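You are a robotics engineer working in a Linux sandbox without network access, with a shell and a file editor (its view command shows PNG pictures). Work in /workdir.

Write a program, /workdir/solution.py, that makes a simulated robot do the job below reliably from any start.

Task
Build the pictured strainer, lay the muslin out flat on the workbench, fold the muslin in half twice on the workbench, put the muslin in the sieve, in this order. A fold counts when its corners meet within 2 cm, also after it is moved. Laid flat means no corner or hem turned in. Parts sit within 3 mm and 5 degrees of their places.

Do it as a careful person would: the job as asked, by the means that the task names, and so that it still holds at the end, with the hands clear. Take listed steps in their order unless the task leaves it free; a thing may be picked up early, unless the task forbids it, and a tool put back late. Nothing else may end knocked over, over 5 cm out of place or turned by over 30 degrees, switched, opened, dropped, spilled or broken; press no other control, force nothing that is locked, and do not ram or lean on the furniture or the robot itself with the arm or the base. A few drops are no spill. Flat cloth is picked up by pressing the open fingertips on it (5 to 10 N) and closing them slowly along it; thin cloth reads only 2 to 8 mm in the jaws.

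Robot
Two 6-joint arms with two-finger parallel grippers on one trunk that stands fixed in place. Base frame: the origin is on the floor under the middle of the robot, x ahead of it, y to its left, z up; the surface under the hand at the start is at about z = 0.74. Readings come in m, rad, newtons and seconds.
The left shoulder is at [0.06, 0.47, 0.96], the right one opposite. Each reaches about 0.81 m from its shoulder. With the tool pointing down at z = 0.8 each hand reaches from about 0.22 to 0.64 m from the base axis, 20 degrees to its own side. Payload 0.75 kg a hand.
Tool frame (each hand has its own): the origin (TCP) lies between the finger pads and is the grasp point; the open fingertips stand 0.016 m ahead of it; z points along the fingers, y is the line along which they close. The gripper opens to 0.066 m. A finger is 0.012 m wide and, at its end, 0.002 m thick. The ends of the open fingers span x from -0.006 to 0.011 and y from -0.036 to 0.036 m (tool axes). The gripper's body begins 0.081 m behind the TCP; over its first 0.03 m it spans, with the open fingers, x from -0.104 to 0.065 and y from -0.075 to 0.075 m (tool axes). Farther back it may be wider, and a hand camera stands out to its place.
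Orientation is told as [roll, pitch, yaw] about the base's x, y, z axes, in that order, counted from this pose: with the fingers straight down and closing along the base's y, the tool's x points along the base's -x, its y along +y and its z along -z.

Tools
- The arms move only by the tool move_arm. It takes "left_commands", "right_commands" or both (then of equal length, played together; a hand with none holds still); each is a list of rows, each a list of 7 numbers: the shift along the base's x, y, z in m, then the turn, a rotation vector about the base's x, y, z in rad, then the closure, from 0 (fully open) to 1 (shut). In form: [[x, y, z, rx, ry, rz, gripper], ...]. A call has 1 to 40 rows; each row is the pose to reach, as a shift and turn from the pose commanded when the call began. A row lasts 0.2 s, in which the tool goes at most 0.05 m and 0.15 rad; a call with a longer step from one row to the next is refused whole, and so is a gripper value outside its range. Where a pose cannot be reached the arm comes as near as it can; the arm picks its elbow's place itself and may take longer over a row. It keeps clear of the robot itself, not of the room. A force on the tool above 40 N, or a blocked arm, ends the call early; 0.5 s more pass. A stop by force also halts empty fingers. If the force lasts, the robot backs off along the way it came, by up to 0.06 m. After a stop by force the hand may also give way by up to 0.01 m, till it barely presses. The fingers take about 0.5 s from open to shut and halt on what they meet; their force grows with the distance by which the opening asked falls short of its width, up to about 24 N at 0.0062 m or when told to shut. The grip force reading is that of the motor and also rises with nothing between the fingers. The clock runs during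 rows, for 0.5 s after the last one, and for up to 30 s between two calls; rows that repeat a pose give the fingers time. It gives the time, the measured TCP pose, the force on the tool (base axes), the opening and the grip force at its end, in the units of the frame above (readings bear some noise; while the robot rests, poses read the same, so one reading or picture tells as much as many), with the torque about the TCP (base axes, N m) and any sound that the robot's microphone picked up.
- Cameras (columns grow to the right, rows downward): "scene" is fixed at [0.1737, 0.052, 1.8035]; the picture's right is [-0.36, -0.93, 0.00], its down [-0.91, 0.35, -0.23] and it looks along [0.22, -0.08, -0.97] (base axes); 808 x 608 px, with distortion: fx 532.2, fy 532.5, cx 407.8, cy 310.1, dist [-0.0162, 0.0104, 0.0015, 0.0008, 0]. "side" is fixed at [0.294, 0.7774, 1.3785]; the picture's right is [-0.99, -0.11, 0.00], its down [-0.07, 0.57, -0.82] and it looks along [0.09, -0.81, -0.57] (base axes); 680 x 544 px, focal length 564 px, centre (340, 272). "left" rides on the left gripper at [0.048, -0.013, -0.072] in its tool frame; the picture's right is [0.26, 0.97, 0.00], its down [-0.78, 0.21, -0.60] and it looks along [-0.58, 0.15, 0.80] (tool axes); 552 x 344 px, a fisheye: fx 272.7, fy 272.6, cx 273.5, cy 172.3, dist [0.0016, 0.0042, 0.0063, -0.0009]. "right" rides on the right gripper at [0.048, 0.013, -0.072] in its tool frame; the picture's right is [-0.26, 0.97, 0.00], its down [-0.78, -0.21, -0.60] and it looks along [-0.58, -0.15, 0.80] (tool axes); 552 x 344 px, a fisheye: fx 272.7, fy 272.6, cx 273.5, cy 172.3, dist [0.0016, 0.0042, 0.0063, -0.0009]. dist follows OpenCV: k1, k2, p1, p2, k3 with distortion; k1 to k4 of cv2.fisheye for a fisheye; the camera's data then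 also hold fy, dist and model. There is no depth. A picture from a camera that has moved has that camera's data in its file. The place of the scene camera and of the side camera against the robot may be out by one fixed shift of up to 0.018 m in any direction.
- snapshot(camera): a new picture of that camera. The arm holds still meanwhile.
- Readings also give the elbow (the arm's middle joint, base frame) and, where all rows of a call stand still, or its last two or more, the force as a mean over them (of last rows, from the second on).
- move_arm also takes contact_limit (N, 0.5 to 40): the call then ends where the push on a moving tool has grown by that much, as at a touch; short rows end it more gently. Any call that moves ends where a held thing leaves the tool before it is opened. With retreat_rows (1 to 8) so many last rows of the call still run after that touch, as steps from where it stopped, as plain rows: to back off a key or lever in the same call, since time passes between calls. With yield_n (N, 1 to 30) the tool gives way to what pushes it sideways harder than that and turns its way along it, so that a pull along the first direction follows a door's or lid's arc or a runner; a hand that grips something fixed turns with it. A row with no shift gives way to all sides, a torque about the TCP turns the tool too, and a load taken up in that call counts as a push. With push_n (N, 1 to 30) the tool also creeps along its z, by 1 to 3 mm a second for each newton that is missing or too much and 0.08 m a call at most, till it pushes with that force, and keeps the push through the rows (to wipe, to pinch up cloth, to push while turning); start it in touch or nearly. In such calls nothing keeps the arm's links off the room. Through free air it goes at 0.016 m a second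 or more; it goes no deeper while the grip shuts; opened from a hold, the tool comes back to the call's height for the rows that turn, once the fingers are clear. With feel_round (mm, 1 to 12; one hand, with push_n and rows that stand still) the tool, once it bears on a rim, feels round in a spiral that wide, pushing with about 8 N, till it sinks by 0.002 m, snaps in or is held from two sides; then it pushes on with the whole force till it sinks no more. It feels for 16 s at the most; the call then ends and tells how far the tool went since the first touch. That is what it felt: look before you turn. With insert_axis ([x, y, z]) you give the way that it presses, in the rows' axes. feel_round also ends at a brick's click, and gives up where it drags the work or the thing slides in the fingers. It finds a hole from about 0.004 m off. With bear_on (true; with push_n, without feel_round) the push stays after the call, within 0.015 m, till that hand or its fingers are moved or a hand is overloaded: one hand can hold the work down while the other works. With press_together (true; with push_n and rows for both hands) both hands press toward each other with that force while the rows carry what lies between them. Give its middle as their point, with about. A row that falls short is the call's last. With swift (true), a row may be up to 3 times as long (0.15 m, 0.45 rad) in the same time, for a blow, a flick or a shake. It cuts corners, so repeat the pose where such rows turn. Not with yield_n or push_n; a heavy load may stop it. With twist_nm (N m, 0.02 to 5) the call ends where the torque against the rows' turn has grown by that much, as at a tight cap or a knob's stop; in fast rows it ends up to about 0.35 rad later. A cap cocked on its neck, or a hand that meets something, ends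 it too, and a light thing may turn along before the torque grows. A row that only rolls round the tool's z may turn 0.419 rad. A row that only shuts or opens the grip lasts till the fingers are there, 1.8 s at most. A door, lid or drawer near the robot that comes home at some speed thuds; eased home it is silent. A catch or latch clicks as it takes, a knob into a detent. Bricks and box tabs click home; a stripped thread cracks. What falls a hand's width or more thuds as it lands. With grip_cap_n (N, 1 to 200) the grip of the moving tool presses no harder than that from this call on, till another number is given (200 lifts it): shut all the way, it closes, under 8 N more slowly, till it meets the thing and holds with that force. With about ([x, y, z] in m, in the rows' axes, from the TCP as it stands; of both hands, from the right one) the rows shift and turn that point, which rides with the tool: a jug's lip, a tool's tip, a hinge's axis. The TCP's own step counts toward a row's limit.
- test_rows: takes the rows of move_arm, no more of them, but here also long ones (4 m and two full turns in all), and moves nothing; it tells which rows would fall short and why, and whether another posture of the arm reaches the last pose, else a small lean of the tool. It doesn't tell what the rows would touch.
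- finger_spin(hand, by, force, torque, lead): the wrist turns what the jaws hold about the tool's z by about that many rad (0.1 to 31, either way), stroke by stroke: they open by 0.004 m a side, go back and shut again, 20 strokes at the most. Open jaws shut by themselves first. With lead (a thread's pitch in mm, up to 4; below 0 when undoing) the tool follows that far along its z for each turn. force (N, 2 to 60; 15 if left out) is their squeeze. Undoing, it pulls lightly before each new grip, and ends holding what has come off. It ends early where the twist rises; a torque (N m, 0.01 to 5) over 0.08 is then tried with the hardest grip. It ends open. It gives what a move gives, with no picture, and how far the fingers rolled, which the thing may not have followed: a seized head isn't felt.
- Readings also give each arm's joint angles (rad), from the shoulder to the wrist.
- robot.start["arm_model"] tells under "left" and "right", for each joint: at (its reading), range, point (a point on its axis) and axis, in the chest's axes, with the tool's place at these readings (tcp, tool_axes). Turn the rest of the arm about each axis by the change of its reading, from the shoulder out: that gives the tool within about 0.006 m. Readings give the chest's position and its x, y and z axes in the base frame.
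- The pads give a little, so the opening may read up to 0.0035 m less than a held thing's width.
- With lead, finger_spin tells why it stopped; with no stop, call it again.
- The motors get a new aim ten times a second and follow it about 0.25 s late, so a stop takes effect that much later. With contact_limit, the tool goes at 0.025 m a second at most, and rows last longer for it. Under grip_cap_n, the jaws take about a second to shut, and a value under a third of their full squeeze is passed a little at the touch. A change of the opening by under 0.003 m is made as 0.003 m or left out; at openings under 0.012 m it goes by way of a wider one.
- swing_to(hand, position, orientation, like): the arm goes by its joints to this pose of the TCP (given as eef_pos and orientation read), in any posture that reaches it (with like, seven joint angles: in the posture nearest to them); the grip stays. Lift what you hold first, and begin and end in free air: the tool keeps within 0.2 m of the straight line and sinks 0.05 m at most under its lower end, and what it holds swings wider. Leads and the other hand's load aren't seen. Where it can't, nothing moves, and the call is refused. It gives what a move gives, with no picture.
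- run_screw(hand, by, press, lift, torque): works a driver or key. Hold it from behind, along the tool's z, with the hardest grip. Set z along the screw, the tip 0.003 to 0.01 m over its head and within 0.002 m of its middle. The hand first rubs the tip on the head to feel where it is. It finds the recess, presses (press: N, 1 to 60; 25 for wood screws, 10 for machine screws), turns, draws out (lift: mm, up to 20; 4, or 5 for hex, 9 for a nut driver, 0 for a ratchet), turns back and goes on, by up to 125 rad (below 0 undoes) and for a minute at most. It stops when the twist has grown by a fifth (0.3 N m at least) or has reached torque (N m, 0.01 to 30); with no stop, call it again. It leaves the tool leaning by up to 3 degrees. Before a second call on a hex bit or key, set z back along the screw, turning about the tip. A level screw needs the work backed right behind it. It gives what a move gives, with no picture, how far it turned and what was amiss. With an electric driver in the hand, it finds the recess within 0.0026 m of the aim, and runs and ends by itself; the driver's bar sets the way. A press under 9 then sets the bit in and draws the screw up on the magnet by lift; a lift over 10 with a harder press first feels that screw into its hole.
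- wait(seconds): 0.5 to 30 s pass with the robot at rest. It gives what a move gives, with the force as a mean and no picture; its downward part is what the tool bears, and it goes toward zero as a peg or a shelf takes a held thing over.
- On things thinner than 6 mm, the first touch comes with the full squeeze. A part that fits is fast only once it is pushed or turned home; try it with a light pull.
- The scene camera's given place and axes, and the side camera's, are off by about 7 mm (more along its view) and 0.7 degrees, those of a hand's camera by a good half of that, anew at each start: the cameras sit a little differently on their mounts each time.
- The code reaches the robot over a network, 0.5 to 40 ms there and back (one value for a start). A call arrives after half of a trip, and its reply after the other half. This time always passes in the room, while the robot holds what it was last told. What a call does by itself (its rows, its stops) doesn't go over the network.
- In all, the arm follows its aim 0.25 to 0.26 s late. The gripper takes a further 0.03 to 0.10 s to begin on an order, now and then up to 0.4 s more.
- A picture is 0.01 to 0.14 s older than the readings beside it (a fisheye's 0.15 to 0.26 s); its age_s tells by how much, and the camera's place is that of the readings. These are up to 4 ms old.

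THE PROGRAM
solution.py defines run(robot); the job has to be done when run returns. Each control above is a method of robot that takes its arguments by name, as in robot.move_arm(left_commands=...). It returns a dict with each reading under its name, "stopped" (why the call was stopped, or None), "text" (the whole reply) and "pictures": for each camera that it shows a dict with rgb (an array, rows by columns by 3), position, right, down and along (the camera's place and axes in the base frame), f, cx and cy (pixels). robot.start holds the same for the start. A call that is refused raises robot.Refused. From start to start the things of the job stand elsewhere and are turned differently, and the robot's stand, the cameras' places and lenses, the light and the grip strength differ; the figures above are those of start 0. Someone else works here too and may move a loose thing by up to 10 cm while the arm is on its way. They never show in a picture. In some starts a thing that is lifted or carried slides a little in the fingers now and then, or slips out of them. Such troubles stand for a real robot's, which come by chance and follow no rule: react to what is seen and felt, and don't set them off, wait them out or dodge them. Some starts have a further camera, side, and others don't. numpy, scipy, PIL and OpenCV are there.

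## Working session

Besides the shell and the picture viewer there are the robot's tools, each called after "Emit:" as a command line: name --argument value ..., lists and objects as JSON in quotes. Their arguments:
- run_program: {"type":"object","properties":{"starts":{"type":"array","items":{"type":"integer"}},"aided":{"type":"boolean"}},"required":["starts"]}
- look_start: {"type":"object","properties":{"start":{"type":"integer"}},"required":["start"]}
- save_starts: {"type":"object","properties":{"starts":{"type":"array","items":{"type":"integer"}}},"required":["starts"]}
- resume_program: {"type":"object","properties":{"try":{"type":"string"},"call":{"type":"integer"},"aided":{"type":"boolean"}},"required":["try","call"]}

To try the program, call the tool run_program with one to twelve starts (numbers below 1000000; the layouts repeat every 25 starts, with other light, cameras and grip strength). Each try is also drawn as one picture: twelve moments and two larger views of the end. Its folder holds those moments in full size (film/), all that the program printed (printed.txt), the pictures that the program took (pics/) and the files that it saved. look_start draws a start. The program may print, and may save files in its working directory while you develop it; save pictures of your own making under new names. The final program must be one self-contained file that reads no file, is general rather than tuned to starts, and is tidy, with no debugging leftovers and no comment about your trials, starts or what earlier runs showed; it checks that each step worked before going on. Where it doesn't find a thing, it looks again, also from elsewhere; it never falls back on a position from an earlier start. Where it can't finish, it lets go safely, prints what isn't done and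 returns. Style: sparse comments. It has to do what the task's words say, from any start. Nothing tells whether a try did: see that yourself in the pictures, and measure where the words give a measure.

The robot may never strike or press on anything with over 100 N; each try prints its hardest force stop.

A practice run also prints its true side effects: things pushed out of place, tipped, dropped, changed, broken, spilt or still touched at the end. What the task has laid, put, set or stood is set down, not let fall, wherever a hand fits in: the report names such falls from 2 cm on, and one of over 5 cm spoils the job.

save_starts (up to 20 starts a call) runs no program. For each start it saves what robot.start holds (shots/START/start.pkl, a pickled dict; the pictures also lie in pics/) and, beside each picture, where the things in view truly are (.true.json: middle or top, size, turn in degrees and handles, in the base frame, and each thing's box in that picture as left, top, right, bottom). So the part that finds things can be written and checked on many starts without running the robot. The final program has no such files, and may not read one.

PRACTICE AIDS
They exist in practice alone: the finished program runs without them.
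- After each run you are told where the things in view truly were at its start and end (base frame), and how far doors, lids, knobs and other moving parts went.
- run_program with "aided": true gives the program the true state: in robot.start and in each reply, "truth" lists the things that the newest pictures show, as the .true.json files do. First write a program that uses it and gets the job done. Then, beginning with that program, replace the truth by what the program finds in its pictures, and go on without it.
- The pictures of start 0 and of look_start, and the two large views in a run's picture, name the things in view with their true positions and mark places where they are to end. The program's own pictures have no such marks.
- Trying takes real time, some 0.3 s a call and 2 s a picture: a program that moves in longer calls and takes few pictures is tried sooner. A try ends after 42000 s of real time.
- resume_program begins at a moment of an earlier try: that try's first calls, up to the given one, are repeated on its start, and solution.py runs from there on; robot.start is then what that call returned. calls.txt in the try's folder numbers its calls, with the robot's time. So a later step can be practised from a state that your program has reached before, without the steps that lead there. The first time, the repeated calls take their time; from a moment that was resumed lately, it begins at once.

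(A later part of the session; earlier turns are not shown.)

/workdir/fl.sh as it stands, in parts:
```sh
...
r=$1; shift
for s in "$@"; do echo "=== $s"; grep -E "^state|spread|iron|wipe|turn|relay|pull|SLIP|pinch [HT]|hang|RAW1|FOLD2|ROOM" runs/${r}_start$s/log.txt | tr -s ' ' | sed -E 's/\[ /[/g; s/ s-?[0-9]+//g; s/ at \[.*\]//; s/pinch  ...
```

```bash
cd /workdir; for r in 085 086; do for d in runs/${r}_start*; do echo $d; grep -E "^(RAW2|COMB|WIPED|FOLD2|UP|DOWN|END)" $d/log.txt | tail -7; done; done | cut -c1-140
```

```text
runs/085_start177
runs/085_start180
RAW2 541 [-11  -7] [-3 -4] [-2  4] [ 30 -27] z [ 1  1  1 31] gap 45 54 # 164
COMB 566 [ -26 -112] [ 2 -3] [ 0 -1] [50  1] z [ 1  1  2 23] gap 50 55 # 167
WIPED 594 [ -13 -105] [ 1 -3] [-1 -1] [11  0] z [ 1  2  3 22] gap 12 24 # 170
FOLD2 610 [ -23 -107] [2 0] [2 1] [11  1] z [ 1  2  2 18] gap 11 20 # 173
UP 648 [-20 -43] [2 3] [4 2] [6 5] z [396 397 398 397] gap 8 8 # 181
DOWN 656 [128 223] [2 0] [1 0] [4 0] z [168 171 174 175] gap 4 8 # 184
END 661 [-76  47] [ 1 -1] [2 0] [ 6 -2] z [144 150 151 158] gap 6 15 # 185
runs/085_start182
RAW2 862 [ 23 -29] [13  1] [-2 -1] [ 4 -1] z [15  2 25 34] gap 15 33 # 189
COMB 888 [   6 -116] [11  5] [ 9 -7] [ 9 -7] z [ 9  2 10 24] gap 13 26 # 192
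WIPED 917 [  17 -117] [13  6] [ 7 -7] [ 1 -6] z [ 9  2  4 17] gap 18 23 # 195
FOLD2 934 [  -3 -115] [-1 -5] [ 8 -6] [  1 -10] z [ 5  4  6 20] gap 10 18 # 198
UP 968 [  2 -42] [-2 -6] [0 0] [3 1] z [380 385 383 385] gap 9 9 # 206
DOWN 976 [209 250] [-9 -3] [-4  1] [-4 -2] z [179 177 181 184] gap 9 10 # 209
END 982 [-66  65] [-2 -3] [ 1 -5] [ 1 -3] z [148 147 149 157] gap 5 10 # 210
runs/085_start183
RAW2 391 [  9 -23] [6 6] [11 -9] [1 1] z [ 1  8  7 22] gap 16 21 # 127
COMB 416 [   4 -130] [0 6] [15 -3] [-1 -8] z [1 6 4 9] gap 18 18 # 130
WIPED 445 [   8 -128] [1 6] [15 -4] [-2 -6] z [1 5 4 7] gap 18 18 # 133
FOLD2 461 [  12 -122] [1 7] [14 -3] [-3 -8] z [1 5 4 7] gap 17 18 # 136
UP 497 [  7 -44] [6 6] [ 5 -4] [ 2 -1] z [388 387 378 396] gap 10 18 # 144
DOWN 505 [211 255] [6 2] [ 7 -5] [-7 -1] z [179 185 173 184] gap 15 18 # 147
END 510 [-67  60] [4 3] [ 10 -10] [-7 -5] z [144 149 147 150] gap 17 17 # 148
runs/085_start185
RAW2 585 [ 40 -16] [3 3] [ 6 -4] [ -5 -20] z [12 13  8 15] gap 24 24 # 173
COMB 612 [ -19 -109] [-1 -5] [ 9 -4] [  5 -15] z [ 7 10  6 14] gap 16 18 # 176
WIPED 640 [ -15 -110] [-2 -5] [ 9 -5] [  1 -15] z [ 5  9  5 14] gap 15 18 # 179
FOLD2 655 [ -22 -111] [-1  2] [ 8 -2] [  2 -12] z [ 8  9  6 16] gap 14 16 # 182
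UP 705 [-20 -58] [1 2] [3 1] [ 1 -1] z [391 393 384 397] gap 3 13 # 190
DOWN 712 [123 210] [1 2] [ 6 -2] [-6  1] z [164 167 161 168] gap 12 14 # 193
END 718 [-71  39] [1 4] [ 8 -4] [-4 -6] z [148 151 149 159] gap 12 16 # 194
runs/085_start186
RAW2 783 [ 30 -30] [4 5] [ 20 -24] [ 15 -61] z [ 8  7 38 16] gap 67 68 # 234
COMB 810 [  -7 -121] [ -8 -16] [11 19] [ 26 -18] z [ 6  4  8 21] gap 40 42 # 237
WIPED 887 [   5 -124] [ -9 -16] [ 5 15] [15  6] z [ 5  4  8 11] gap 34 34 # 241
FOLD2 902 [ -15 -123] [ -8 -15] [ 3 12] [13  5] z [ 5  5  8 11] gap 29 30 # 244
runs/085_start187
RAW2 382 [ 21 -17] [-6 -1] [  1 -24] [  7 -27] z [ 1 15 22 36] gap 28 44 # 125
COMB 408 [   9 -120] [-2 -7] [ 16 -11] [ 13 -12] z [ 1 10 12 22] gap 19 27 # 128
WIPED 437 [  23 -116] [-6 -6] [  8 -13] [  5 -13] z [ 1  7 10 17] gap 16 21 # 131
FOLD2 454 [  -1 -125] [-3 -1] [11 -8] [ 8 -8] z [ 1  9 10 18] gap 15 20 # 134
UP 493 [  2 -71] [-1 19] [-2  9] [ 0 17] z [369 392 383 389] gap 19 30 # 142
DOWN 501 [211 226] [-8 13] [-8  6] [-8 10] z [157 183 171 180] gap 16 30 # 145
END 506 [-60  45] [-13  12] [-9 -1] [-13   2] z [144 162 159 166] gap 18 26 # 146
runs/085_start189
RAW2 355 [ 22 -24] [-7 -7] [ 29 -54] [ 17 -22] z [ 1  9  5 42] gap 61 61 # 123
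COMB 381 [   9 -113] [ -6 -16] [ 61 -24] [  9 -14] z [ 1  6  5 13] gap 67 67 # 126
WIPED 431 [  29 -120] [ -8 -17] [ 58 -28] [  5 -14] z [1 6 4 3] gap 67 67 # 129
FOLD2 447 [   7 -115] [ -7 -15] [ 55 -29] [  5 -18] z [1 5 7 8] gap 64 64 # 132
UP 481 [ 20 -41] [ -5 -10] [ -2 -26] [ -7 -15] z [391 415 347 408] gap 26 70 # 140
DOWN 490 [171 250] [-17  -2] [  9 -40] [-20  -7] z [173 193 145 185] gap 46 67 # 143
END 496 [-55  64] [-23   5] [ 24 -54] [-16  -9] z [144 149 147 149] gap 75 75 # 144
runs/085_start192
COMB 415 [  -8 -106] [-10 -24] [ -2 -20] [ 13 -20] z [1 3 6 9] gap 26 26 # 138
WIPED 442 [  -1 -110] [-12 -25] [ -5 -20] [ 10 -20] z [1 4 8 8] gap 28 28 # 141
FOLD2 458 [  -8 -109] [-12 -21] [ -5 -19] [  9 -22] z [1 3 4 7] gap 24 24 # 144
RAW2 640 [  5 -11] [ 4 -7] [25 17] [ 24 -13] z [ 7  2  6 26] gap 32 36 # 199
COMB 666 [ -12 -112] [ -1 -17] [ 1 21] [10 -6] z [ 5  1 11 15] gap 38 39 # 202
WIPED 717 [  -5 -127] [ -3 -16] [ 1 23] [  4 -10] z [ 6  1 11 16] gap 39 40 # 205
FOLD2 733 [ -17 -129] [ -1 -17] [-1 20] [  4 -10] z [ 4  1 11 13] gap 37 39 # 208
runs/085_start193
RAW2 492 [33 -7] [-1  2] [13 10] [-1 -6] z [ 1  9  7 14] gap 22 23 # 128
COMB 519 [ -17 -107] [-3 -1] [ 3 14] [ 4 -7] z [ 1  6  4 11] gap 21 22 # 131
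WIPED 549 [ -14 -107] [-2 -2] [ 1 17] [ 1 -4] z [ 1  7  3 11] gap 21 22 # 134
FOLD2 565 [ -18 -109] [-2  6] [ 2 17] [ 3 -2] z [ 1  6  3 12] gap 19 21 # 137
runs/085_start195
RAW2 377 [ 13 -15] [1 6] [10 -9] [ 2 -4] z [ 4 11 16 23] gap 18 20 # 125
COMB 403 [ -16 -115] [-3  3] [14  2] [7 0] z [ 3  7 12 18] gap 17 18 # 128
WIPED 430 [   3 -108] [-3  4] [6 1] [3 0] z [ 3  7 11 14] gap 9 11 # 131
FOLD2 446 [ -18 -115] [-3  5] [7 8] [6 8] z [ 3  7 12 14] gap 11 15 # 134
UP 482 [ -9 -49] [4 7] [ 8 10] [9 8] z [401 405 398 400] gap 13 14 # 142
DOWN 491 [130 233] [5 4] [13  2] [9 1] z [182 188 188 188] gap 13 14 # 145
END 496 [-72  58] [4 4] [13  3] [11  1] z [147 152 157 157] gap 13 17 # 146
runs/085_start198
RAW2 771 [ 19 -18] [ 5 -6] [24 -8] [ 13 -12] z [ 1  5 19 24] gap 25 31 # 165
COMB 798 [  -4 -115] [ 0 -3] [15  9] [13 -5] z [ 1  2 16 16] gap 20 24 # 168
WIPED 826 [   9 -109] [-5 -6] [11  8] [ 9 -6] z [ 1  1 15 13] gap 21 25 # 171
FOLD2 842 [  -9 -102] [-4  1] [13 13] [12 -5] z [ 1  4 15 14] gap 21 23 # 174
UP 874 [ -3 -39] [ 0 -3] [10  7] [  1 -12] z [392 397 388 387] gap 21 21 # 182
DOWN 882 [145 240] [-6 -1] [11 -1] [ -4 -10] z [183 183 189 175] gap 17 22 # 185
END 887 [-68  59] [1 1] [17  3] [  9 -11] z [144 152 159 156] gap 18 23 # 186
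runs/086_start175
RAW2 512 [ 10 -16] [ 2 -5] [11  0] [8 3] z [ 1 10 18 20] gap 11 21 # 128
COMB 538 [  -5 -115] [ 2 -4] [9 3] [ 4 -2] z [ 1  1 13 18] gap 10 18 # 131
WIPED 567 [   4 -110] [-1 -2] [0 3] [ 0 -1] z [1 1 9 8] gap 5 9 # 134
FOLD2 583 [  -9 -114] [1 2] [1 4] [ 2 -1] z [ 1  1 10  9] gap 5 10 # 137
UP 625 [-11 -48] [2 8] [ 4 14] [ 6 13] z [383 392 395 397] gap 15 20 # 145
DOWN 634 [185 261] [-2  6] [-2  9] [-4  9] z [158 168 174 176] gap 10 21 # 148
END 640 [-74  39] [-1  6] [0 7] [-3  5] z [144 145 150 151] gap 7 9 # 149
runs/086_start176
RAW2 602 [20 -4] [-2  7] [ 0 10] [2 3] z [ 1  7  7 22] gap 10 21 # 228
COMB 628 [   5 -103] [-4  0] [-4  2] [0 0] z [1 5 5 8] gap 4 7 # 231
WIPED 657 [ 18 -99] [-4  0] [-3  3] [-1 -1] z [1 5 5 8] gap 4 7 # 234
FOLD2 674 [   0 -102] [-2  3] [-2  7] [2 3] z [1 5 4 8] gap 7 8 # 237
UP 707 [  8 -71] [-9 14] [-8 19] [-5 16] z [367 377 376 377] gap 21 23 # 245
DOWN 716 [212 229] [-8  9] [-5 12] [-5  7] z [172 189 191 190] gap 13 23 # 248
END 721 [-62  50] [-13  14] [-12  13] [-12   5] z [144 148 149 152] gap 19 20 # 249
runs/086_start178
COMB 626 [   6 -109] [1 0] [ 22 -12] [ 13 -21] z [ 1  2 32  9] gap 25 40 # 181
WIPED 678 [  12 -116] [ 0 -1] [0 6] [  8 -23] z [ 1  1 19  6] gap 30 33 # 184
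FOLD2 694 [   5 -119] [3 7] [1 9] [  8 -18] z [ 1  1 18  6] gap 28 30 # 187
RAW2 1331 [ 42 -17] [-5  1] [36  0] [ 9 -1] z [ 1  1  4 22] gap 41 41 # 297
COMB 1357 [   8 -121] [-3 -4] [31 21] [ 8 -4] z [ 1  2  5 13] gap 42 42 # 300
WIPED 1387 [  11 -123] [-3 -4] [33 18] [ 4 -4] z [ 1  2  4 12] gap 42 42 # 303
FOLD2 1403 [   7 -126] [-3  2] [34 20] [ 4 -3] z [ 1  1  5 12] gap 41 41 # 306
runs/086_start179
RAW2 906 [20 -7] [-6  1] [ 17 -15] [15 -7] z [ 1  6  7 28] gap 28 31 # 234
COMB 931 [-10 -93] [-8 -6] [13 -6] [ 9 -2] z [ 1  2  4 15] gap 21 22 # 237
WIPED 958 [  3 -95] [-8 -6] [14 -6] [ 3 -1] z [ 1  3  4 12] gap 22 22 # 240
FOLD2 974 [-11 -93] [-8 -6] [14 -8] [ 2 -6] z [ 0  3  5 13] gap 22 22 # 243
UP 1017 [ -7 -47] [0 3] [1 1] [3 5] z [381 409 391 404] gap 6 28 # 252
DOWN 1025 [136 225] [-22   7] [-8  2] [-17   5] z [171 189 178 189] gap 23 29 # 255
END 1029 [-61  58] [-22  12] [-5 -1] [-15   7] z [144 149 148 158] gap 25 25 # 256
runs/086_start181
RAW2 542 [15 -8] [-3  0] [ 7 -6] [7 0] z [ 1 12 20 26] gap 12 26 # 159
COMB 568 [   9 -113] [-5 -5] [ 9 -4] [  3 -11] z [ 1  8 16 21] gap 14 23 # 162
WIPED 598 [  17 -112] [-6 -5] [-4 -5] [-3 -8] z [ 1  6 13 12] gap 9 14 # 165
FOLD2 614 [   7 -116] [-5 -3] [-3 -4] [-2 -9] z [ 1  6 13 12] gap 9 14 # 168
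UP 649 [ 13 -61] [-2  2] [0 4] [0 0] z [374 381 383 384] gap 4 10 # 176
DOWN 657 [215 243] [-6 -1] [-6 -2] [-9 -5] z [185 190 193 190] gap 10 11 # 179
END 662 [-67  65] [-3  1] [-2 -3] [-5 -8] z [145 151 157 156] gap 9 14 # 180
runs/086_start184
COMB 549 [   8 -117] [0 2] [10 15] [0 1] z [ 1  1  2 18] gap 18 23 # 137
WIPED 579 [  20 -113] [0 3] [14  7] [-4  6] z [1 1 4 5] gap 18 18 # 140
FOLD2 596 [  -1 -105] [1 2] [16  1] [-1 -1] z [1 1 5 6] gap 17 17 # 143
RAW2 1337 [ 1 -4] [ 11 -18] [6 5] [ 38 -70] z [ 2 10  4  7] gap 81 81 # 264
COMB 1364 [   2 -102] [17 -4] [1 8] [18 -6] z [ 2 10  6 22] gap 22 27 # 267
WIPED 1394 [ 15 -99] [19 -5] [-1  9] [ 1 -3] z [ 1  4  1 13] gap 24 24 # 270
FOLD2 1410 [ -2 -99] [16 -2] [ 0 12] [ 6 -6] z [ 2  9  3 20] gap 22 26 # 273
runs/086_start188
RAW2 389 [ 17 -12] [-6  0] [12  9] [8 2] z [ 1  8 22 21] gap 20 26 # 133
COMB 415 [ -15 -110] [-1 -1] [ 2 12] [7 3] z [ 1  6 18 20] gap 13 21 # 136
WIPED 443 [ -12 -107] [-1 -2] [-3 10] [3 3] z [ 1  6 10 15] gap 12 15 # 139
FOLD2 458 [ -18 -109] [-2  3] [-2  8] [3 1] z [ 1  6 11 16] gap 9 15 # 142
UP 496 [-19 -49] [3 8] [ 6 13] [ 6 10] z [381 386 389 388] gap 15 17 # 150
DOWN 504 [131 209] [2 5] [3 9] [0 6] z [161 169 176 174] gap 9 18 # 153
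END 508 [-64  41] [2 4] [2 8] [1 0] z [144 148 149 153] gap 8 9 # 154
runs/086_start190
RAW2 475 [34 -5] [-5 -3] [ 3 -4] [16 -3] z [ 1 18  8 21] gap 21 26 # 171
COMB 502 [  10 -100] [-6 -8] [ 5 -3] [9 1] z [ 1 12  5 16] gap 17 18 # 174
WIPED 581 [ 21 -92] [-8 -6] [ 6 -2] [5 1] z [ 1 10  4 13] gap 15 16 # 178
FOLD2 597 [  9 -92] [-5 -1] [7 0] [ 3 -2] z [ 1 10  5 16] gap 12 15 # 181
UP 632 [  4 -60] [0 7] [6 3] [8 6] z [371 376 359 368] gap 10 18 # 189
DOWN 640 [222 227] [0 3] [13  0] [ 7 -2] z [181 188 176 186] gap 13 18 # 192
END 645 [-51  62] [-1  2] [12 -5] [ 6 -3] z [145 151 147 156] gap 14 15 # 193
runs/086_start191
RAW2 519 [26 -8] [  3 -10] [ 6 -6] [ 6 -5] z [ 1  1 25 27] gap 10 27 # 142
COMB 545 [  11 -115] [10 -1] [6 3] [ 8 -1] z [ 1  2 18 21] gap 10 22 # 145
WIPED 573 [  21 -110] [12 -1] [3 3] [ 4 -1] z [ 1  2 15 18] gap 12 18 # 148
FOLD2 589 [  10 -118] [10  1] [5 4] [6 0] z [ 1  1 16 19] gap 10 19 # 151
UP 623 [ 18 -48] [ 3 -1] [8 3] [8 1] z [401 389 401 400] gap 9 14 # 159
DOWN 631 [158 264] [ 9 -5] [ 7 -1] [ 4 -3] z [185 177 191 190] gap 10 15 # 162
END 636 [-71  69] [10 -5] [9 1] [ 7 -3] z [144 145 158 158] gap 11 17 # 163
runs/086_start194
RAW2 1309 [39  4] [-7  0] [13 -8] [ 5 -6] z [11  9 25 30] gap 22 27 # 277
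COMB 1336 [ -4 -96] [ 0 -5] [20  2] [ 9 -2] z [ 6  7 11 15] gap 21 22 # 280
WIPED 1365 [  5 -97] [-1 -4] [17  1] [ 0 -6] z [ 5  6  9 13] gap 19 19 # 283
FOLD2 1382 [  -2 -102] [ 0 -2] [16  2] [-1 -5] z [ 6  8 10 11] gap 18 18 # 286
UP 1416 [  2 -38] [2 7] [9 4] [4 7] z [399 406 390 410] gap 10 21 # 294
DOWN 1424 [193 267] [1 4] [12 -2] [-3  2] z [181 191 180 194] gap 16 21 # 297
END 1430 [-73  71] [-1  0] [ 14 -11] [-3 -4] z [149 150 154 156] gap 19 19 # 298
runs/086_start197
RAW2 491 [8 1] [13  1] [ 6 -1] [12  2] z [ 1 18 24 32] gap 13 33 # 137
COMB 517 [  9 -97] [-3 10] [4 3] [5 5] z [ 1  8  6 19] gap 10 19 # 140
WIPED 546 [ 22 -96] [-4 10] [-4  5] [-3  5] z [ 1  7  6 12] gap 10 12 # 143
FOLD2 563 [  8 -97] [-3  9] [-1  4] [-1  1] z [ 1  6  6 12] gap 9 11 # 146
UP 602 [ -2 -56] [ 4 12] [ 4 10] [4 9] z [387 392 392 395] gap 13 14 # 154
DOWN 611 [211 240] [7 8] [4 6] [0 5] z [163 173 174 175] gap 11 15 # 157
END 615 [-67  43] [3 8] [0 3] [-2  0] z [144 152 151 158] gap 10 14 # 158
runs/086_start199
RAW2 743 [ 22 -17] [-2  4] [3 2] [-3 -3] z [11 16 25 32] gap 8 21 # 198
COMB 769 [ -15 -112] [1 4] [9 0] [  9 -11] z [ 5  5 15 24] gap 17 25 # 201
WIPED 797 [  -2 -111] [1 4] [1 2] [ 1 -9] z [ 5  4 12 16] gap 13 18 # 204
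FOLD2 813 [ -20 -112] [1 6] [2 1] [ 2 -8] z [ 5  4 12 17] gap 14 19 # 207
UP 845 [-20 -32] [2 7] [7 4] [ 3 -3] z [390 389 394 396] gap 10 12 # 215
DOWN 853 [191 272] [4 3] [-1 -2] [-9 -4] z [178 181 186 183] gap 15 15 # 218
END 858 [-60  60] [4 3] [4 0] [-2 -8] z [148 146 156 162] gap 13 20 # 219
```

```bash
cd /workdir; diff <(python3 strip.py /tmp/x.py >/dev/null; cat /tmp/x.py) solution.py && echo same; for r in 084 085 086; do for d in runs/${r}_start*; do grep -E -A3 "^RAW2" $d/log.txt 2>/dev/null | grep -E "RAW2|slide|COMB" | sed "s/^/${d#runs/} /"; done; done | grep -v slide | cut -c1-120 | awk 'NR<=90'
```

```text
same
084_start150 RAW2 749 [ 10 -11] [ 2 -2] [18 -9] [15 -5] z [ 1  2 19 23] gap 20 27 # 196
084_start150 COMB 775 [ -13 -117] [2 0] [20  6] [14  0] z [ 1  2 16 23] gap 21 26 # 199
084_start151 RAW2 570 [16 -8] [0 5] [16 -1] [ 8 -2] z [ 1  7  3 27] gap 17 27 # 179
084_start151 COMB 596 [   7 -102] [-3 -1] [8 8] [4 0] z [ 1  4  3 11] gap 14 14 # 182
084_start153 RAW2 428 [ 11 -19] [-5 -2] [2 1] [ -1 -11] z [ 1  5  2 11] gap 12 15 # 135
084_start153 COMB 454 [   8 -119] [ 0 -5] [1 3] [  8 -10] z [1 4 2 7] gap 15 16 # 138
084_start153 RAW2 918 [ 12 -13] [ 4 -4] [5 6] [ 15 -21] z [ 3  8 13 31] gap 29 38 # 231
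084_start153 COMB 944 [   7 -110] [3 1] [1 7] [23 -5] z [ 2  3  9 26] gap 25 34 # 234
084_start154 RAW2 767 [14  4] [-12   2] [17 15] [14  1] z [ 6  9 24 21] gap 31 35 # 209
084_start154 COMB 793 [-11 -96] [-8 -6] [-10  17] [ 3 -4] z [ 3  5 16 20] gap 25 26 # 212
084_start156 RAW2 638 [ 0 -9] [2 5] [  6 -12] [15  0] z [ 1  6 16 25] gap 18 28 # 187
084_start156 COMB 664 [  10 -103] [-1  5] [12 -9] [ 4 -5] z [ 1  3  5 16] gap 19 19 # 190
084_start159 RAW2 1206 [  9 -20] [-12  -6] [20 -6] [ 10 -17] z [ 1  1 14 30] gap 32 38 # 272
084_start159 COMB 1233 [  -1 -118] [ -8 -21] [ 0 -2] [  8 -18] z [ 2  1 10  4] gap 22 22 # 275
084_start163 RAW2 474 [ 11 -10] [8 5] [10  7] [ 4 -2] z [ 1  1  1 28] gap 12 29 # 125
084_start163 COMB 499 [ -17 -114] [2 6] [-2  0] [ 2 -4] z [1 5 4 7] gap 10 10 # 128
084_start163 RAW2 922 [ 2 -8] [11 -5] [-10  -5] [  3 -13] z [ 1 10  2 24] gap 21 27 # 210
084_start163 COMB 947 [ -13 -106] [11  4] [ -3 -10] [ 11 -12] z [ 1  8  1 19] gap 19 24 # 213
084_start165 RAW2 410 [12  1] [-13   2] [-3 -2] [ 8 -3] z [ 1  4 14 24] gap 21 29 # 122
084_start165 COMB 437 [  4 -96] [-13 -18] [-3 -9] [ 5 -2] z [ 1  1  4 11] gap 24 26 # 125
084_start165 RAW2 733 [  8 -18] [ 5 -5] [ 7 13] [11 10] z [ 6 14 22 22] gap 18 22 # 197
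084_start165 COMB 759 [  -2 -110] [6 1] [ 4 10] [5 6] z [ 4 14 14 15] gap 10 14 # 200
084_start166 RAW2 457 [18 -6] [1 5] [2 7] [4 9] z [ 1  1  1 14] gap 10 16 # 146
084_start166 COMB 484 [  14 -104] [-3  7] [-7  0] [-1  2] z [1 1 1 3] gap 8 8 # 149
084_start172 RAW2 714 [13  3] [8 4] [-7 -4] [ -1 -11] z [ 3  2  3 27] gap 17 30 # 197
084_start172 COMB 740 [  10 -102] [3 8] [ -1 -10] [ 2 -9] z [1 1 2 9] gap 19 19 # 200
084_start174 RAW2 1073 [14 -1] [0 0] [-6  0] [ 5 -8] z [ 1  2  2 25] gap 14 27 # 258
084_start174 COMB 1100 [ -24 -106] [ 1 -1] [-2 -8] [ 5 -8] z [1 1 1 9] gap 9 12 # 261
085_start180 RAW2 541 [-11  -7] [-3 -4] [-2  4] [ 30 -27] z [ 1  1  1 31] gap 45 54 # 164
085_start180 COMB 566 [ -26 -112] [ 2 -3] [ 0 -1] [50  1] z [ 1  1  2 23] gap 50 55 # 167
085_start182 RAW2 862 [ 23 -29] [13  1] [-2 -1] [ 4 -1] z [15  2 25 34] gap 15 33 # 189
085_start182 COMB 888 [   6 -116] [11  5] [ 9 -7] [ 9 -7] z [ 9  2 10 24] gap 13 26 # 192
085_start183 RAW2 391 [  9 -23] [6 6] [11 -9] [1 1] z [ 1  8  7 22] gap 16 21 # 127
085_start183 COMB 416 [   4 -130] [0 6] [15 -3] [-1 -8] z [1 6 4 9] gap 18 18 # 130
085_start185 RAW2 585 [ 40 -16] [3 3] [ 6 -4] [ -5 -20] z [12 13  8 15] gap 24 24 # 173
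085_start185 COMB 612 [ -19 -109] [-1 -5] [ 9 -4] [  5 -15] z [ 7 10  6 14] gap 16 18 # 176
085_start186 RAW2 783 [ 30 -30] [4 5] [ 20 -24] [ 15 -61] z [ 8  7 38 16] gap 67 68 # 234
085_start186 COMB 810 [  -7 -121] [ -8 -16] [11 19] [ 26 -18] z [ 6  4  8 21] gap 40 42 # 237
085_start187 RAW2 382 [ 21 -17] [-6 -1] [  1 -24] [  7 -27] z [ 1 15 22 36] gap 28 44 # 125
085_start187 COMB 408 [   9 -120] [-2 -7] [ 16 -11] [ 13 -12] z [ 1 10 12 22] gap 19 27 # 128
085_start189 RAW2 355 [ 22 -24] [-7 -7] [ 29 -54] [ 17 -22] z [ 1  9  5 42] gap 61 61 # 123
085_start189 COMB 381 [   9 -113] [ -6 -16] [ 61 -24] [  9 -14] z [ 1  6  5 13] gap 67 67 # 126
085_start192 RAW2 389 [ 16 -22] [ 0 -7] [-13 -12] [  4 -16] z [ 1  2  7 13] gap 18 20 # 135
085_start192 COMB 415 [  -8 -106] [-10 -24] [ -2 -20] [ 13 -20] z [1 3 6 9] gap 26 26 # 138
085_start192 RAW2 640 [  5 -11] [ 4 -7] [25 17] [ 24 -13] z [ 7  2  6 26] gap 32 36 # 199
085_start192 COMB 666 [ -12 -112] [ -1 -17] [ 1 21] [10 -6] z [ 5  1 11 15] gap 38 39 # 202
085_start193 RAW2 492 [33 -7] [-1  2] [13 10] [-1 -6] z [ 1  9  7 14] gap 22 23 # 128
085_start193 COMB 519 [ -17 -107] [-3 -1] [ 3 14] [ 4 -7] z [ 1  6  4 11] gap 21 22 # 131
085_start195 RAW2 377 [ 13 -15] [1 6] [10 -9] [ 2 -4] z [ 4 11 16 23] gap 18 20 # 125
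085_start195 COMB 403 [ -16 -115] [-3  3] [14  2] [7 0] z [ 3  7 12 18] gap 17 18 # 128
085_start198 RAW2 771 [ 19 -18] [ 5 -6] [24 -8] [ 13 -12] z [ 1  5 19 24] gap 25 31 # 165
085_start198 COMB 798 [  -4 -115] [ 0 -3] [15  9] [13 -5] z [ 1  2 16 16] gap 20 24 # 168
086_start175 RAW2 512 [ 10 -16] [ 2 -5] [11  0] [8 3] z [ 1 10 18 20] gap 11 21 # 128
086_start175 COMB 538 [  -5 -115] [ 2 -4] [9 3] [ 4 -2] z [ 1  1 13 18] gap 10 18 # 131
086_start176 RAW2 602 [20 -4] [-2  7] [ 0 10] [2 3] z [ 1  7  7 22] gap 10 21 # 228
086_start176 COMB 628 [   5 -103] [-4  0] [-4  2] [0 0] z [1 5 5 8] gap 4 7 # 231
086_start178 RAW2 369 [13  8] [-5 -1] [ 6 38] [ 7 18] z [ 1  1  8 11] gap 41 41 # 120
086_start178 COMB 394 [ 11 -99] [ 0 -3] [-28  18] [-18   5] z [1 2 1 4] gap 35 35 # 123
086_start178 RAW2 600 [ 12 -11] [ 1 -1] [  4 -16] [ -6 -21] z [ 1  3 38 17] gap 22 41 # 178
086_start178 COMB 626 [   6 -109] [1 0] [ 22 -12] [ 13 -21] z [ 1  2 32  9] gap 25 40 # 181
086_start178 RAW2 1331 [ 42 -17] [-5  1] [36  0] [ 9 -1] z [ 1  1  4 22] gap 41 41 # 297
086_start178 COMB 1357 [   8 -121] [-3 -4] [31 21] [ 8 -4] z [ 1  2  5 13] gap 42 42 # 300
086_start179 RAW2 393 [ 15 -17] [-2 -2] [0 5] [5 6] z [ 1 10  3 18] gap 11 19 # 136
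086_start179 COMB 419 [ -19 -121] [-1 -3] [ 2 -4] [ 3 -3] z [ 1  5  5 14] gap 4 14 # 139
086_start179 RAW2 906 [20 -7] [-6  1] [ 17 -15] [15 -7] z [ 1  6  7 28] gap 28 31 # 234
086_start179 COMB 931 [-10 -93] [-8 -6] [13 -6] [ 9 -2] z [ 1  2  4 15] gap 21 22 # 237
086_start181 RAW2 542 [15 -8] [-3  0] [ 7 -6] [7 0] z [ 1 12 20 26] gap 12 26 # 159
086_start181 COMB 568 [   9 -113] [-5 -5] [ 9 -4] [  3 -11] z [ 1  8 16 21] gap 14 23 # 162
086_start184 RAW2 522 [ 10 -17] [0 0] [28  5] [3 6] z [1 2 2 8] gap 28 28 # 134
086_start184 COMB 549 [   8 -117] [0 2] [10 15] [0 1] z [ 1  1  2 18] gap 18 23 # 137
086_start184 RAW2 1337 [ 1 -4] [ 11 -18] [6 5] [ 38 -70] z [ 2 10  4  7] gap 81 81 # 264
086_start184 COMB 1364 [   2 -102] [17 -4] [1 8] [18 -6] z [ 2 10  6 22] gap 22 27 # 267
086_start188 RAW2 389 [ 17 -12] [-6  0] [12  9] [8 2] z [ 1  8 22 21] gap 20 26 # 133
086_start188 COMB 415 [ -15 -110] [-1 -1] [ 2 12] [7 3] z [ 1  6 18 20] gap 13 21 # 136
086_start190 RAW2 475 [34 -5] [-5 -3] [ 3 -4] [16 -3] z [ 1 18  8 21] gap 21 26 # 171
086_start190 COMB 502 [  10 -100] [-6 -8] [ 5 -3] [9 1] z [ 1 12  5 16] gap 17 18 # 174
086_start191 RAW2 519 [26 -8] [  3 -10] [ 6 -6] [ 6 -5] z [ 1  1 25 27] gap 10 27 # 142
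086_start191 COMB 545 [  11 -115] [10 -1] [6 3] [ 8 -1] z [ 1  2 18 21] gap 10 22 # 145
086_start194 RAW2 474 [33 -4] [1 2] [13 -9] [ 21 -10] z [ 1  8 33 32] gap 23 39 # 160
086_start194 COMB 501 [ -13 -105] [-3  0] [ 9 10] [18  6] z [ 1 11 15 19] gap 22 26 # 163
086_start194 RAW2 1309 [39  4] [-7  0] [13 -8] [ 5 -6] z [11  9 25 30] gap 22 27 # 277
086_start194 COMB 1336 [ -4 -96] [ 0 -5] [20  2] [ 9 -2] z [ 6  7 11 15] gap 21 22 # 280
086_start197 RAW2 491 [8 1] [13  1] [ 6 -1] [12  2] z [ 1 18 24 32] gap 13 33 # 137
086_start197 COMB 517 [  9 -97] [-3 10] [4 3] [5 5] z [ 1  8  6 19] gap 10 19 # 140
086_start199 RAW2 362 [28 -7] [-11  -4] [2 4] [-6 -8] z [1 4 3 8] gap 15 15 # 123
086_start199 COMB 389 [  -3 -100] [-4 -7] [-11   5] [-11  -7] z [ 1  4  1 10] gap 14 16 # 126
086_start199 RAW2 743 [ 22 -17] [-2  4] [3 2] [-3 -3] z [11 16 25 32] gap 8 21 # 198
086_start199 COMB 769 [ -15 -112] [1 4] [9 0] [  9 -11] z [ 5  5 15 24] gap 17 25 # 201
```

```bash
cd /workdir; sed -n 55,154p src/cloth.py; grep -n "def play" -A48 src/arm.py
```

```text
        rim = max(cv2.findContours(mask.astype(np.uint8), cv2.RETR_EXTERNAL, cv2.CHAIN_APPROX_NONE)[0], key=len)[:, 0]
        rim = ndimage.gaussian_filter1d(plan.world(rim), 1.5, axis=0, mode='wrap')
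        rim = rim if cross(rim, np.roll(rim, -1, 0)).sum() > 0 else rim[::-1]
        rim = np.vstack([rim, rim[:1]])
        run = np.r_[0, np.cumsum(norm(np.diff(rim, axis=0)))]
        self.rim = np.stack([np.interp(np.arange(0, run[-1], 0.001), run, rim[:, k]) for k in (0, 1)], -1)
        self.along = unit(np.roll(self.rim, -4, 0) - np.roll(self.rim, 4, 0))
        outside = self.rim + 5 * plan.step * self.along[:, ::-1] * [1, -1]
        self.free = sample(self.bare, plan.cell(outside)[None], cv2.BORDER_CONSTANT)[0] > 0.5

    def corners(self, n=15, least=0.5):
        back, ahead = np.roll(self.rim, n, 0) - self.rim, np.roll(self.rim, -n, 0) - self.rim
        turn = np.arctan2(cross(-back, ahead), np.sum(-back * ahead, -1))
        peaks = np.flatnonzero((turn == ndimage.maximum_filter1d(turn, 2 * n - 5, mode='wrap')) & (turn > least))
        return [Corner(self.rim[i], unit(unit(back[i]) + unit(ahead[i])), turn[i]) for i in peaks]

    def edge(self, a, b, reach, trim=0.15):
        """The points of the outline that run along the middle of a line."""
        way = unit(b - a)
        share = (self.rim - a) @ way / norm(b - a)
        return self.rim[self.free & (np.abs(share - 0.5) < 0.5 - trim) & (np.abs(cross(way, self.rim - a)) < reach) & (self.along @ way > 0.8)]

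    def quad(self, first):
        """Where the four sides would meet if they ran on straight, anticlockwise from the corner that lies furthest one way."""
        box = cv2.boxPoints(cv2.minAreaRect(np.float32(self.rim * 1000))).astype(float) / 1000
        box = box if cross(box[1] - box[0], box[2] - box[1]) > 0 else box[::-1]
        box, lines = np.roll(box, -np.argmax(box @ first), 0), []
        for a, b in zip(box, np.roll(box, -1, 0)):
            points = self.edge(a, b, 0.05)
            lines.append(line_through(points if len(points) > 30 else np.array([a, b])))
        return np.array([meeting(lines[k], lines[k - 1]) for k in range(4)])

    def square(self, first):
        """The square that the cloth would fill if it lay flat, anticlockwise from the corner that lies furthest one way."""
        rim, out = self.rim[::3], self.along[::3, ::-1] * [1, -1]

        def place(axis):
            s = rim @ axis
            ends = s.min() + SIDE / 2, s.max() - SIDE / 2
            middles = np.arange(min(ends) - 0.02, max(ends) + 0.02, 0.002)
            beyond = np.abs(s - middles[:, None]) - SIDE / 2
            score = np.sum((np.abs(out @ axis) > 0.97) * (1 - 0.2 * out @ first) * np.exp(-(beyond / 0.004) ** 2) - (beyond > 0.007), 1)
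            return score.max(), middles[np.argmax(score)] * axis

        angles = np.radians(np.arange(180))
        scores, middles = zip(*map(place, toward(angles).T))
        k = np.argmax(np.add(scores[:90], scores[90:]))
        middle, axes = middles[k] + middles[k + 90], SIDE / 2 * toward(angles[[k, k + 90]]).T

        def shape(x):
            return np.array([[1 + x[3], x[5] + x[2]], [x[5] - x[2], 1 + x[4]]]) @ axes

        def beyond(x):
            return (np.abs((rim - middle - x[:2]) @ inv(shape(x))).max(1) - 1) * SIDE / 2

        x, _ = solve(beyond, np.zeros(6), [0.01, 0.01, 0.05, 0.01, 0.01, 0.006], np.full(len(rim), 8e3), 0.005)
        box = middle + x[:2] + np.array([[1, 1], [-1, 1], [-1, -1], [1, -1]]) @ shape(x)
        return np.roll(box, -np.argmax(box @ first), 0)

    def align(self, box, reach, turn=1e-4, sides=(0, 1, 2, 3)):
        """A box moved so that some of its sides lie on the outline."""
        rows, misses, middle = [np.zeros(3)], [0.0], box.mean(0)
        for k in sides:
            points, normal = self.edge(box[k], box[k - 3], reach, 0.07), turned(unit(box[k - 3] - box[k]), np.pi / 2)
            rows += [[*normal, cross(p - middle, normal)] for p in points]
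            misses += list((points - box[k]) @ normal)
        x, rows = np.zeros(3), np.array(rows)
        for scale in (reach, 0.005):
            x, _ = solve(lambda x: rows @ x - misses, x, [reach / 2, reach / 2, turn], np.full(len(rows), 2e4), scale)
        return middle + x[:2] + turned(box - middle, x[2])

    def flaws(self, box, reach=SIDE / 2):
        """For each corner of a box, the side of a square as large as what the cloth lacks or has too much near it."""
        cells = np.stack(np.meshgrid(*[np.arange(-0.02, reach, 0.001)] * 2), -1)
        depth, out = cells.min(-1), []
        for k, p in enumerate(box):
            sides = box[[k - 1, k - 3]] - p
            filled, bare = (sample(layer, self.plan.cell(p + cells @ unit(sides))) for layer in (self.mask, self.bare))
            wrong = bare * (depth > 0.003 + 0.02 * cells.max(-1)) + filled * (depth < -0.005)
            out.append(0.001 * np.sqrt(np.sum(wrong * np.all(cells < norm(sides) / 2, -1))))
        return np.array(out)

    def tip(self, p, inward, pull=0.7):
        """The outermost point of the outline, pulled toward a line through p."""
        return Corner(self.rim[np.argmin((self.rim - p) @ inward + pull * np.abs(cross(inward, self.rim - p)))], inward)

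    def tips(self, quad):
        return [self.tip(p, unit(unit(quad[k - 1] - p) + unit(quad[k - 3] - p))) for k, p in enumerate(quad)]

    def bluntness(self, corner):
        """How far a corner stays short of where the hems on either side of it would meet."""
        around = np.roll(self.rim, -np.argmin(norm(self.rim - corner.p)), 0)
        return (corner.p - meeting(line_through(around[18:50]), line_through(around[-50:-18]))) @ corner.inward

    def confirm(self, corner, reach, pull=0.7):
        """A corner from another picture, as this one has it if it shows it well."""
        seen = self.tip(corner.p, corner.inward, pull)
        around = np.argmin(norm(self.rim - seen.p)) + np.arange(-5, 6)
        clear = norm(seen.p - corner.p) < reach and self.free[around % len(self.free)].mean() > 0.7
        return Corner(seen.p, corner.inward, corner.turn, corner.slant) if clear else corner
180:    def play(self, plans, grips=None, forces=None, gain=0.8, **options):
181-        """Plays one pose a row for each arm in plans; grips and forces give its closures and pushes by row."""
182-        grips, forces = grips or {}, forces or {}
183-        aims = {arm: arm.commands(poses, forces.get(arm)) for arm, poses in plans.items()}
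184-        starts = {arm: arm.q for arm in plans}
185-        reply = self.send({arm: list(zip(aims[arm][0], grips.get(arm, [arm.grip] * len(plans[arm])))) for arm in plans}, **options)
186-        for arm, (_, goal, drag) in aims.items():
187-            free = gain and arm not in forces and not self.halted
188-            if free and arm.synced:
189-                arm.learn(starts[arm], goal, drag, gain)
190-            arm.drag = np.where(drag == 0, arm.drag, drag)
191-            if free and not arm.synced and np.all(drag[:3] != 0):
192-                arm.guess_aim(1.0)
193-        return reply
194-
195-    def send(self, rows, dogged=False):
196-        """Commands rows of pose and closure. It goes on after a row that falls short, and when dogged after a stop too."""
197-        done, count, stops, overreach = 0, len(next(iter(rows.values()))), 0, 0.0
198-        while done < count:
199-            part, owners = {arm: [(arm.aim, arm.grip)] for arm in rows}, []
200-            for i in range(done, count):
201-                steps = [apart(part[arm][-1][0], rows[arm][i][0]) for arm in rows]
202-                n = int(np.ceil(max(max(d / 0.049, w / 0.147, 1e-3) for d, w in steps)))
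203-                if len(owners) + n > 40:
204-                    break
205-                for arm, way in part.items():
206-                    way += [(between(way[-1][0], rows[arm][i][0], j / n), rows[arm][i][1]) for j in range(1, n + 1)]
207-                owners += [i] * n
208-            commands = {arm.name + '_commands': [arm.row(*row) for row in way[1:]] for arm, way in part.items()}
209-            reply = self.take(self.robot.move_arm(**commands))
210-            short = [arm for arm in rows if arm.name + ' hand out of reach' in reply['text']]
211-            self.halted = bool(reply['stopped'] or short)
212-            row = self.halted and re.search(r'row (\d+)', reply['stopped'] or reply['text'].split('out of reach')[1])
213-            last = min(int(row[1]), len(owners)) if row else len(owners)
214-            for arm, way in part.items():
215-                arm.aim, arm.grip = way[last]
216-                if reply['stopped'] or arm in short:
217-                    arm.guess_aim(0.0 if reply['stopped'] else 0.5, overreach)
218-            done, stops = owners[last - 1] + 1, stops + bool(reply['stopped'])
219-            overreach = min(overreach + 0.004 * ('is stretched' in reply['text']), 0.012)
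220-            if stops > 8 * dogged:
221-                break
222-        return reply
223-
224-    def allows(self, arm, poses):
225-        """Whether the robot would follow these poses, which it doesn't where it comes too near itself."""
226-        rows = [arm.row(T, arm.grip) for T in arm.commands(poses)[0]]
227-        return 'would fall short' not in self.robot.test_rows(**{arm.name + '_commands': rows})['text']
228-
```

```bash
cd /workdir; for r in 084 085 086; do for d in runs/${r}_start*; do grep -E "stance|  low|scooped|jutted|^UP" $d/log.txt 2>/dev/null | awk '/jutted/{j=$0;next} /stance/{s=$0;next} /  low/{print s "\n" j "\n" $0; next} {print substr($0,1,16)}' | tr '\n' ' ' | sed "s/stance/\n${d#runs/0}/g; s/  */ /g; s/jutted//g; s/\[ /[/g; s/_start/_/g" ; done; done | sed -E 's/\[-?[0-9]\.[0-9]+ -?[0-9]\.[0-9]* ?-?[0-9]\.[0-9]* ?\] [0-9]+ \[/ [/; s/# [0-9]+//' | cut -c1-190
```

```text
 
84_150 0.003 [0.2 0.52 0.16] [18 17 22] [-0.29 0.66 -1.34] 58  [-2 1] true [10 1] 21  low [-14 -22 -17] tips [-24 -20 -18] [-23 -16 -13] [-20 -12 7] [-28 -17 6] scooped 4.1 [UP 862 [-16 -47]
84_151 0.003 [0.6 0.87 0. ] [7 26 37] [1.03 0.2 -2.74] 1  [-2 1] true [18 -2] 21  low [-4 -37 -21] tips [-11 -31 -14] [-30 -17 -1] [-23 -13 -1] [-25 -16 5] scooped 2.4 [UP 674 [-4 -62]  
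84_153 0.003 [0.6 0.87 0. ] [7 26 37] [1.06 0.28 -2.83] 1  [-1 -2] true [18 -2] 20  low [-4 -37 -25] tips [-10 -30 -14] [-24 -20 -2] [-21 -16 -3] [-22 -26 8] scooped 7.1 [
84_153 0.003 [0.6 0.87 0. ] [7 26 37] [1.06 0.28 -2.83] 1  [-2 -1] true [14 -2] 20  low [-4 -36 -26] tips [-12 -29 -14] [-24 -19 -1] [-20 -13 -3] [-20 -24 4] scooped 2.7 [UP 583 [4 -56] 
84_153 0.003 [0.6 0.87 0. ] [7 26 37] [1.06 0.28 -2.83] 1  [-2 -1] true [5 -1] 20  low [-4 -36 -25] tips [-29 -19 -3] [-26 -17 -2] [-26 -11 1] [-26 -21 15] scooped 3.1 [UP 1024 [0 -56  
84_156 0.003 [0.4 0.8 0.08] [14 27 39] [0.36 0.27 -2.13] 6  [-1 -1] true [16 4] 21  low [-9 -34 -29] tips [-16 -13 -16] [-20 -3 -7] [-14 -20 -2] [-27 -15 6] scooped 2.7 [UP 747 [8 -51]  
84_163 0.003 [0.3 0.59 0.16] [18 21 27] [-0.38 0.24 -1.35] 29  [-1 -1] true [21 -3] 21  low [-14 -24 -21] tips [-13 -24 -20] [-22 -18 -9] [-24 -19 -10] [-26 -20 -2] scooped 2.9 [UP 583 [-20 
84_163 0.003 [0.3 0.59 0.16] [18 21 27] [-0.38 0.24 -1.35] 29  [-1 -2] true [11 -1] 22  low [-14 -28 -19] tips [-19 -25 -10] [-16 -13 4] [-27 -19 -3] [-23 -28 17] scooped 2.7 [UP 1045 [-15 -
84_165 0.003 [0.4 0.8 0.08] [14 27 39] [0.27 0.26 -2.01] 15  [-3 1] true [19 8] 21  low [-10 -36 -26] tips [-13 -3 -6] [-34 -16 -9] [-23 -7 0] [-13 -6 8] scooped 1.6 [-  
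84_166 0.003 [0.5 0.94 0.08] [9 24 42] [-0.19 -0.52 -1.57] 2  [-1 -2] true [12 -10] 22  low [-4 -44 -21] tips [-23 -24 -5] [-20 -21 -5] [-24 -23 -5] [-22 -19 6] scooped 2.5 [UP 561 [22 -51] 
84_174 0.003 [0.4 0.66 0.16] [17 25 32] [-0.5 0.2 -1.21] 23  [3 0] true [19 5] 21  low [-12 -31 -24] tips [-12 -17 -10] [-19 -13 -3] [-26 -17 -3] [-26 -18 6] scooped 1.9 [-  
85_180 0.003 [0.4 0.59 0.24] [18 21 27] [-1.29 0.24 -0.37] 55  [-2 0] true [10 -5] 20  low [-11 -26 -21] tips [-24 -27 -11] [-28 -22 3] [-28 -20 4] [-16 -26 25] scooped 3.7 [UP 648 [-20 -43]
85_182 0.003 [0.5 0.73 0.08] [12 28 35] [0.46 0.27 -2.26] 10  [-3 2] true [11 4] 21  low [-6 -33 -33] tips [-21 -16 -7] [-23 -22 -11] [-17 -24 -3] [-28 -22 9] scooped 2.8 [UP 968 [2 -42]  
85_183 0.003 [0.5 0.66 0.08] [12 25 30] [0.09 0.26 -1.82] 22  [-2 1] true [15 -1] 21  low [-10 -28 -28] tips [-16 -24 -16] [-21 -14 -4] [-11 -27 -1] [-29 -24 0] scooped 2.7 [UP 497 [7 -44]  
85_185 -0.002 [0.4 0.52 0.16] [15 17 22] [-0.24 0.39 -1.5 ] 115  [0 1] true [9 2] 21  low [-11 -7 -21] tips [-23 -14 -4] [-23 -12 -1] [-16 -19 -1] [-27 -26 8] scooped 2.9 [UP 705 [-20 -58]  
85_187 0.003 [0.5 0.59 0.16] [14 21 26] [-0.14 0.47 -1.64] 38  [-2 -2] true [15 0] 21  low [-12 -27 -22] tips [-16 -26 -18] [-32 -20 -4] [-23 -28 8] [-27 -27 15] scooped 3.1 [- UP 493 [2 -71
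85_189 0.003 [0.6 0.94 0.16] [7 24 42] [-0.19 -0.55 -1.68] 2  [-2 -1] true [18 5] 22  low [-4 -44 -22] tips [-8 -17 -9] [-30 -21 0] [25 -57 5] [-20 -29 1] scooped 2.2 [- UP 481 [20 -41]  
85_195 0.003 [0.5 0.66 0.16] [14 25 31] [0.77 -0.15 -2.46] 26  [-2 -1] true [7 -8] 22  low [-13 -31 -27] tips [-26 -23 -9] [-28 -17 -3] [-19 -14 5] [-21 -14 7] scooped 2.8 [UP 482 [-9 -49]  
85_198 0.003 [0.4 0.94 0. ] [11 24 43] [-0.39 -0.36 -1.3 ] 1  [2 -1] true [19 -7] 19  low [-5 -41 -22] tips [-11 -21 -13] [-23 -14 -5] [-6 -7 13] [-13 -23 11] scooped 2.2 [UP 874 [-3 -39]  
86_175 0.003 [0.2 0.52 0.16] [18 17 22] [-0.3 0.66 -1.33] 59  [2 0] true [19 6] 20  low [-13 -12 -18] tips [-15 -8 -21] [-19 -7 -16] [-26 -6 -2] [-26 -10 -3] scooped 2.9 [UP 625 [-11 -48]  
86_176 0.003 [0.6 0.87 0. ] [7 26 37] [1.03 0.2 -2.74] 1  [0 0] true [16 -2] 22  low [-5 -37 -25] tips [-14 -23 -16] [-26 -13 -3] [-25 -9 -3] [-23 -13 1] scooped 2.7 [UP 707 [8 -71]  
86_179 0.003 [0.4 0.94 0. ] [11 24 43] [-0.31 -0.35 -1.36] 1  [0 0] true [15 -2] 21  low [-8 -44 -23] tips [-15 -27 -12] [-24 -18 1] [-25 -18 2] [-24 -22 9] scooped 6.5 [
86_179 0.003 [0.4 0.94 0. ] [11 24 43] [-0.31 -0.35 -1.36] 1  [-4 -3] true [25 -3] 20  low [-7 -41 -25] tips [-1 -24 -18] [-22 -29 -18] [-12 -26 -1] [-23 -21 10] scooped 5.4 [- UP 1017 [-7 -
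86_181 0.003 [0.4 0.8 0.08] [14 27 39] [0.36 0.27 -2.12] 6  [-1 0] true [16 -1] 22  low [-10 -38 -27] tips [-16 -18 -10] [-25 -18 -4] [-24 -18 5] [-26 -23 4] scooped 2.6 [UP 649 [13 -61]  
86_184 -0.002 [0.1 0.59 0.08] [22 22 27] [-0.34 0.66 -1.13] 111  [-4 -1] true [30 -4] 20  low [-14 -35 -9] tips [3 -49 -25] [-6 -50 -23] [-12 -52 -12] [-29 -49 -12] scooped 1.8 [-  
86_188 0.003 [0.2 0.59 0.08] [19 22 27] [-0.3 0.26 -1.32] 35  [1 0] true [21 -10] 22  low [-15 -25 -21] tips [-12 -22 -16] [-24 -17 0] [-22 -12 6] [-21 -20 13] scooped 2.5 [- UP 496 [-19 -49
86_190 0.003 [0.4 0.8 0.08] [14 27 39] [0.27 0.27 -2.01] 15  [0 -1] true [9 -2] 20  low [-10 -36 -26] tips [-23 -18 -11] [-32 -16 2] [-20 -17 0] [-27 -17 9] scooped 2.4 [- UP 632 [4 -60]  
86_191 0.003 [0.5 0.94 0.08] [9 24 42] [-0.21 -0.52 -1.56] 1  [0 0] true [8 -3] 21  low [-7 -44 -23] tips [-26 -16 -3] [-16 -20 -3] [-21 -14 11] [-23 -17 13] scooped 3.8 [UP 623 [18 -48]  
86_194 0.003 [0.4 0.8 0.08] [14 27 39] [0.89 0.05 -2.61] 5  [2 -1] true [12 -3] 19  low [-9 -40 -26] tips [-19 -27 -4] [-22 -29 -5] [-6 -25 10] [-24 -23 11] scooped 6.2 [UP 1416 [2 -38  
86_197 0.003 [0.4 0.59 0.24] [18 21 27] [-0.59 0.43 -1.1 ] 57  [-2 -1] true [14 -7] 21  low [-14 -26 -19] tips [-20 -29 -15] [-25 -17 1] [-25 -20 1] [-27 -22 6] scooped 2.7 [UP 602 [-2 -56] 
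86_199 0.003 [0.4 0.66 0.16] [17 25 32] [-0.56 0.2 -1.14] 22  [0 0] true [8 -2] 20  low [-14 -36 -23] tips [-24 -26 -3] [-22 -24 -2] [-22 -16 18] [-27 -26 20] scooped 3.4 [- UP 845 [-20 -32]
```

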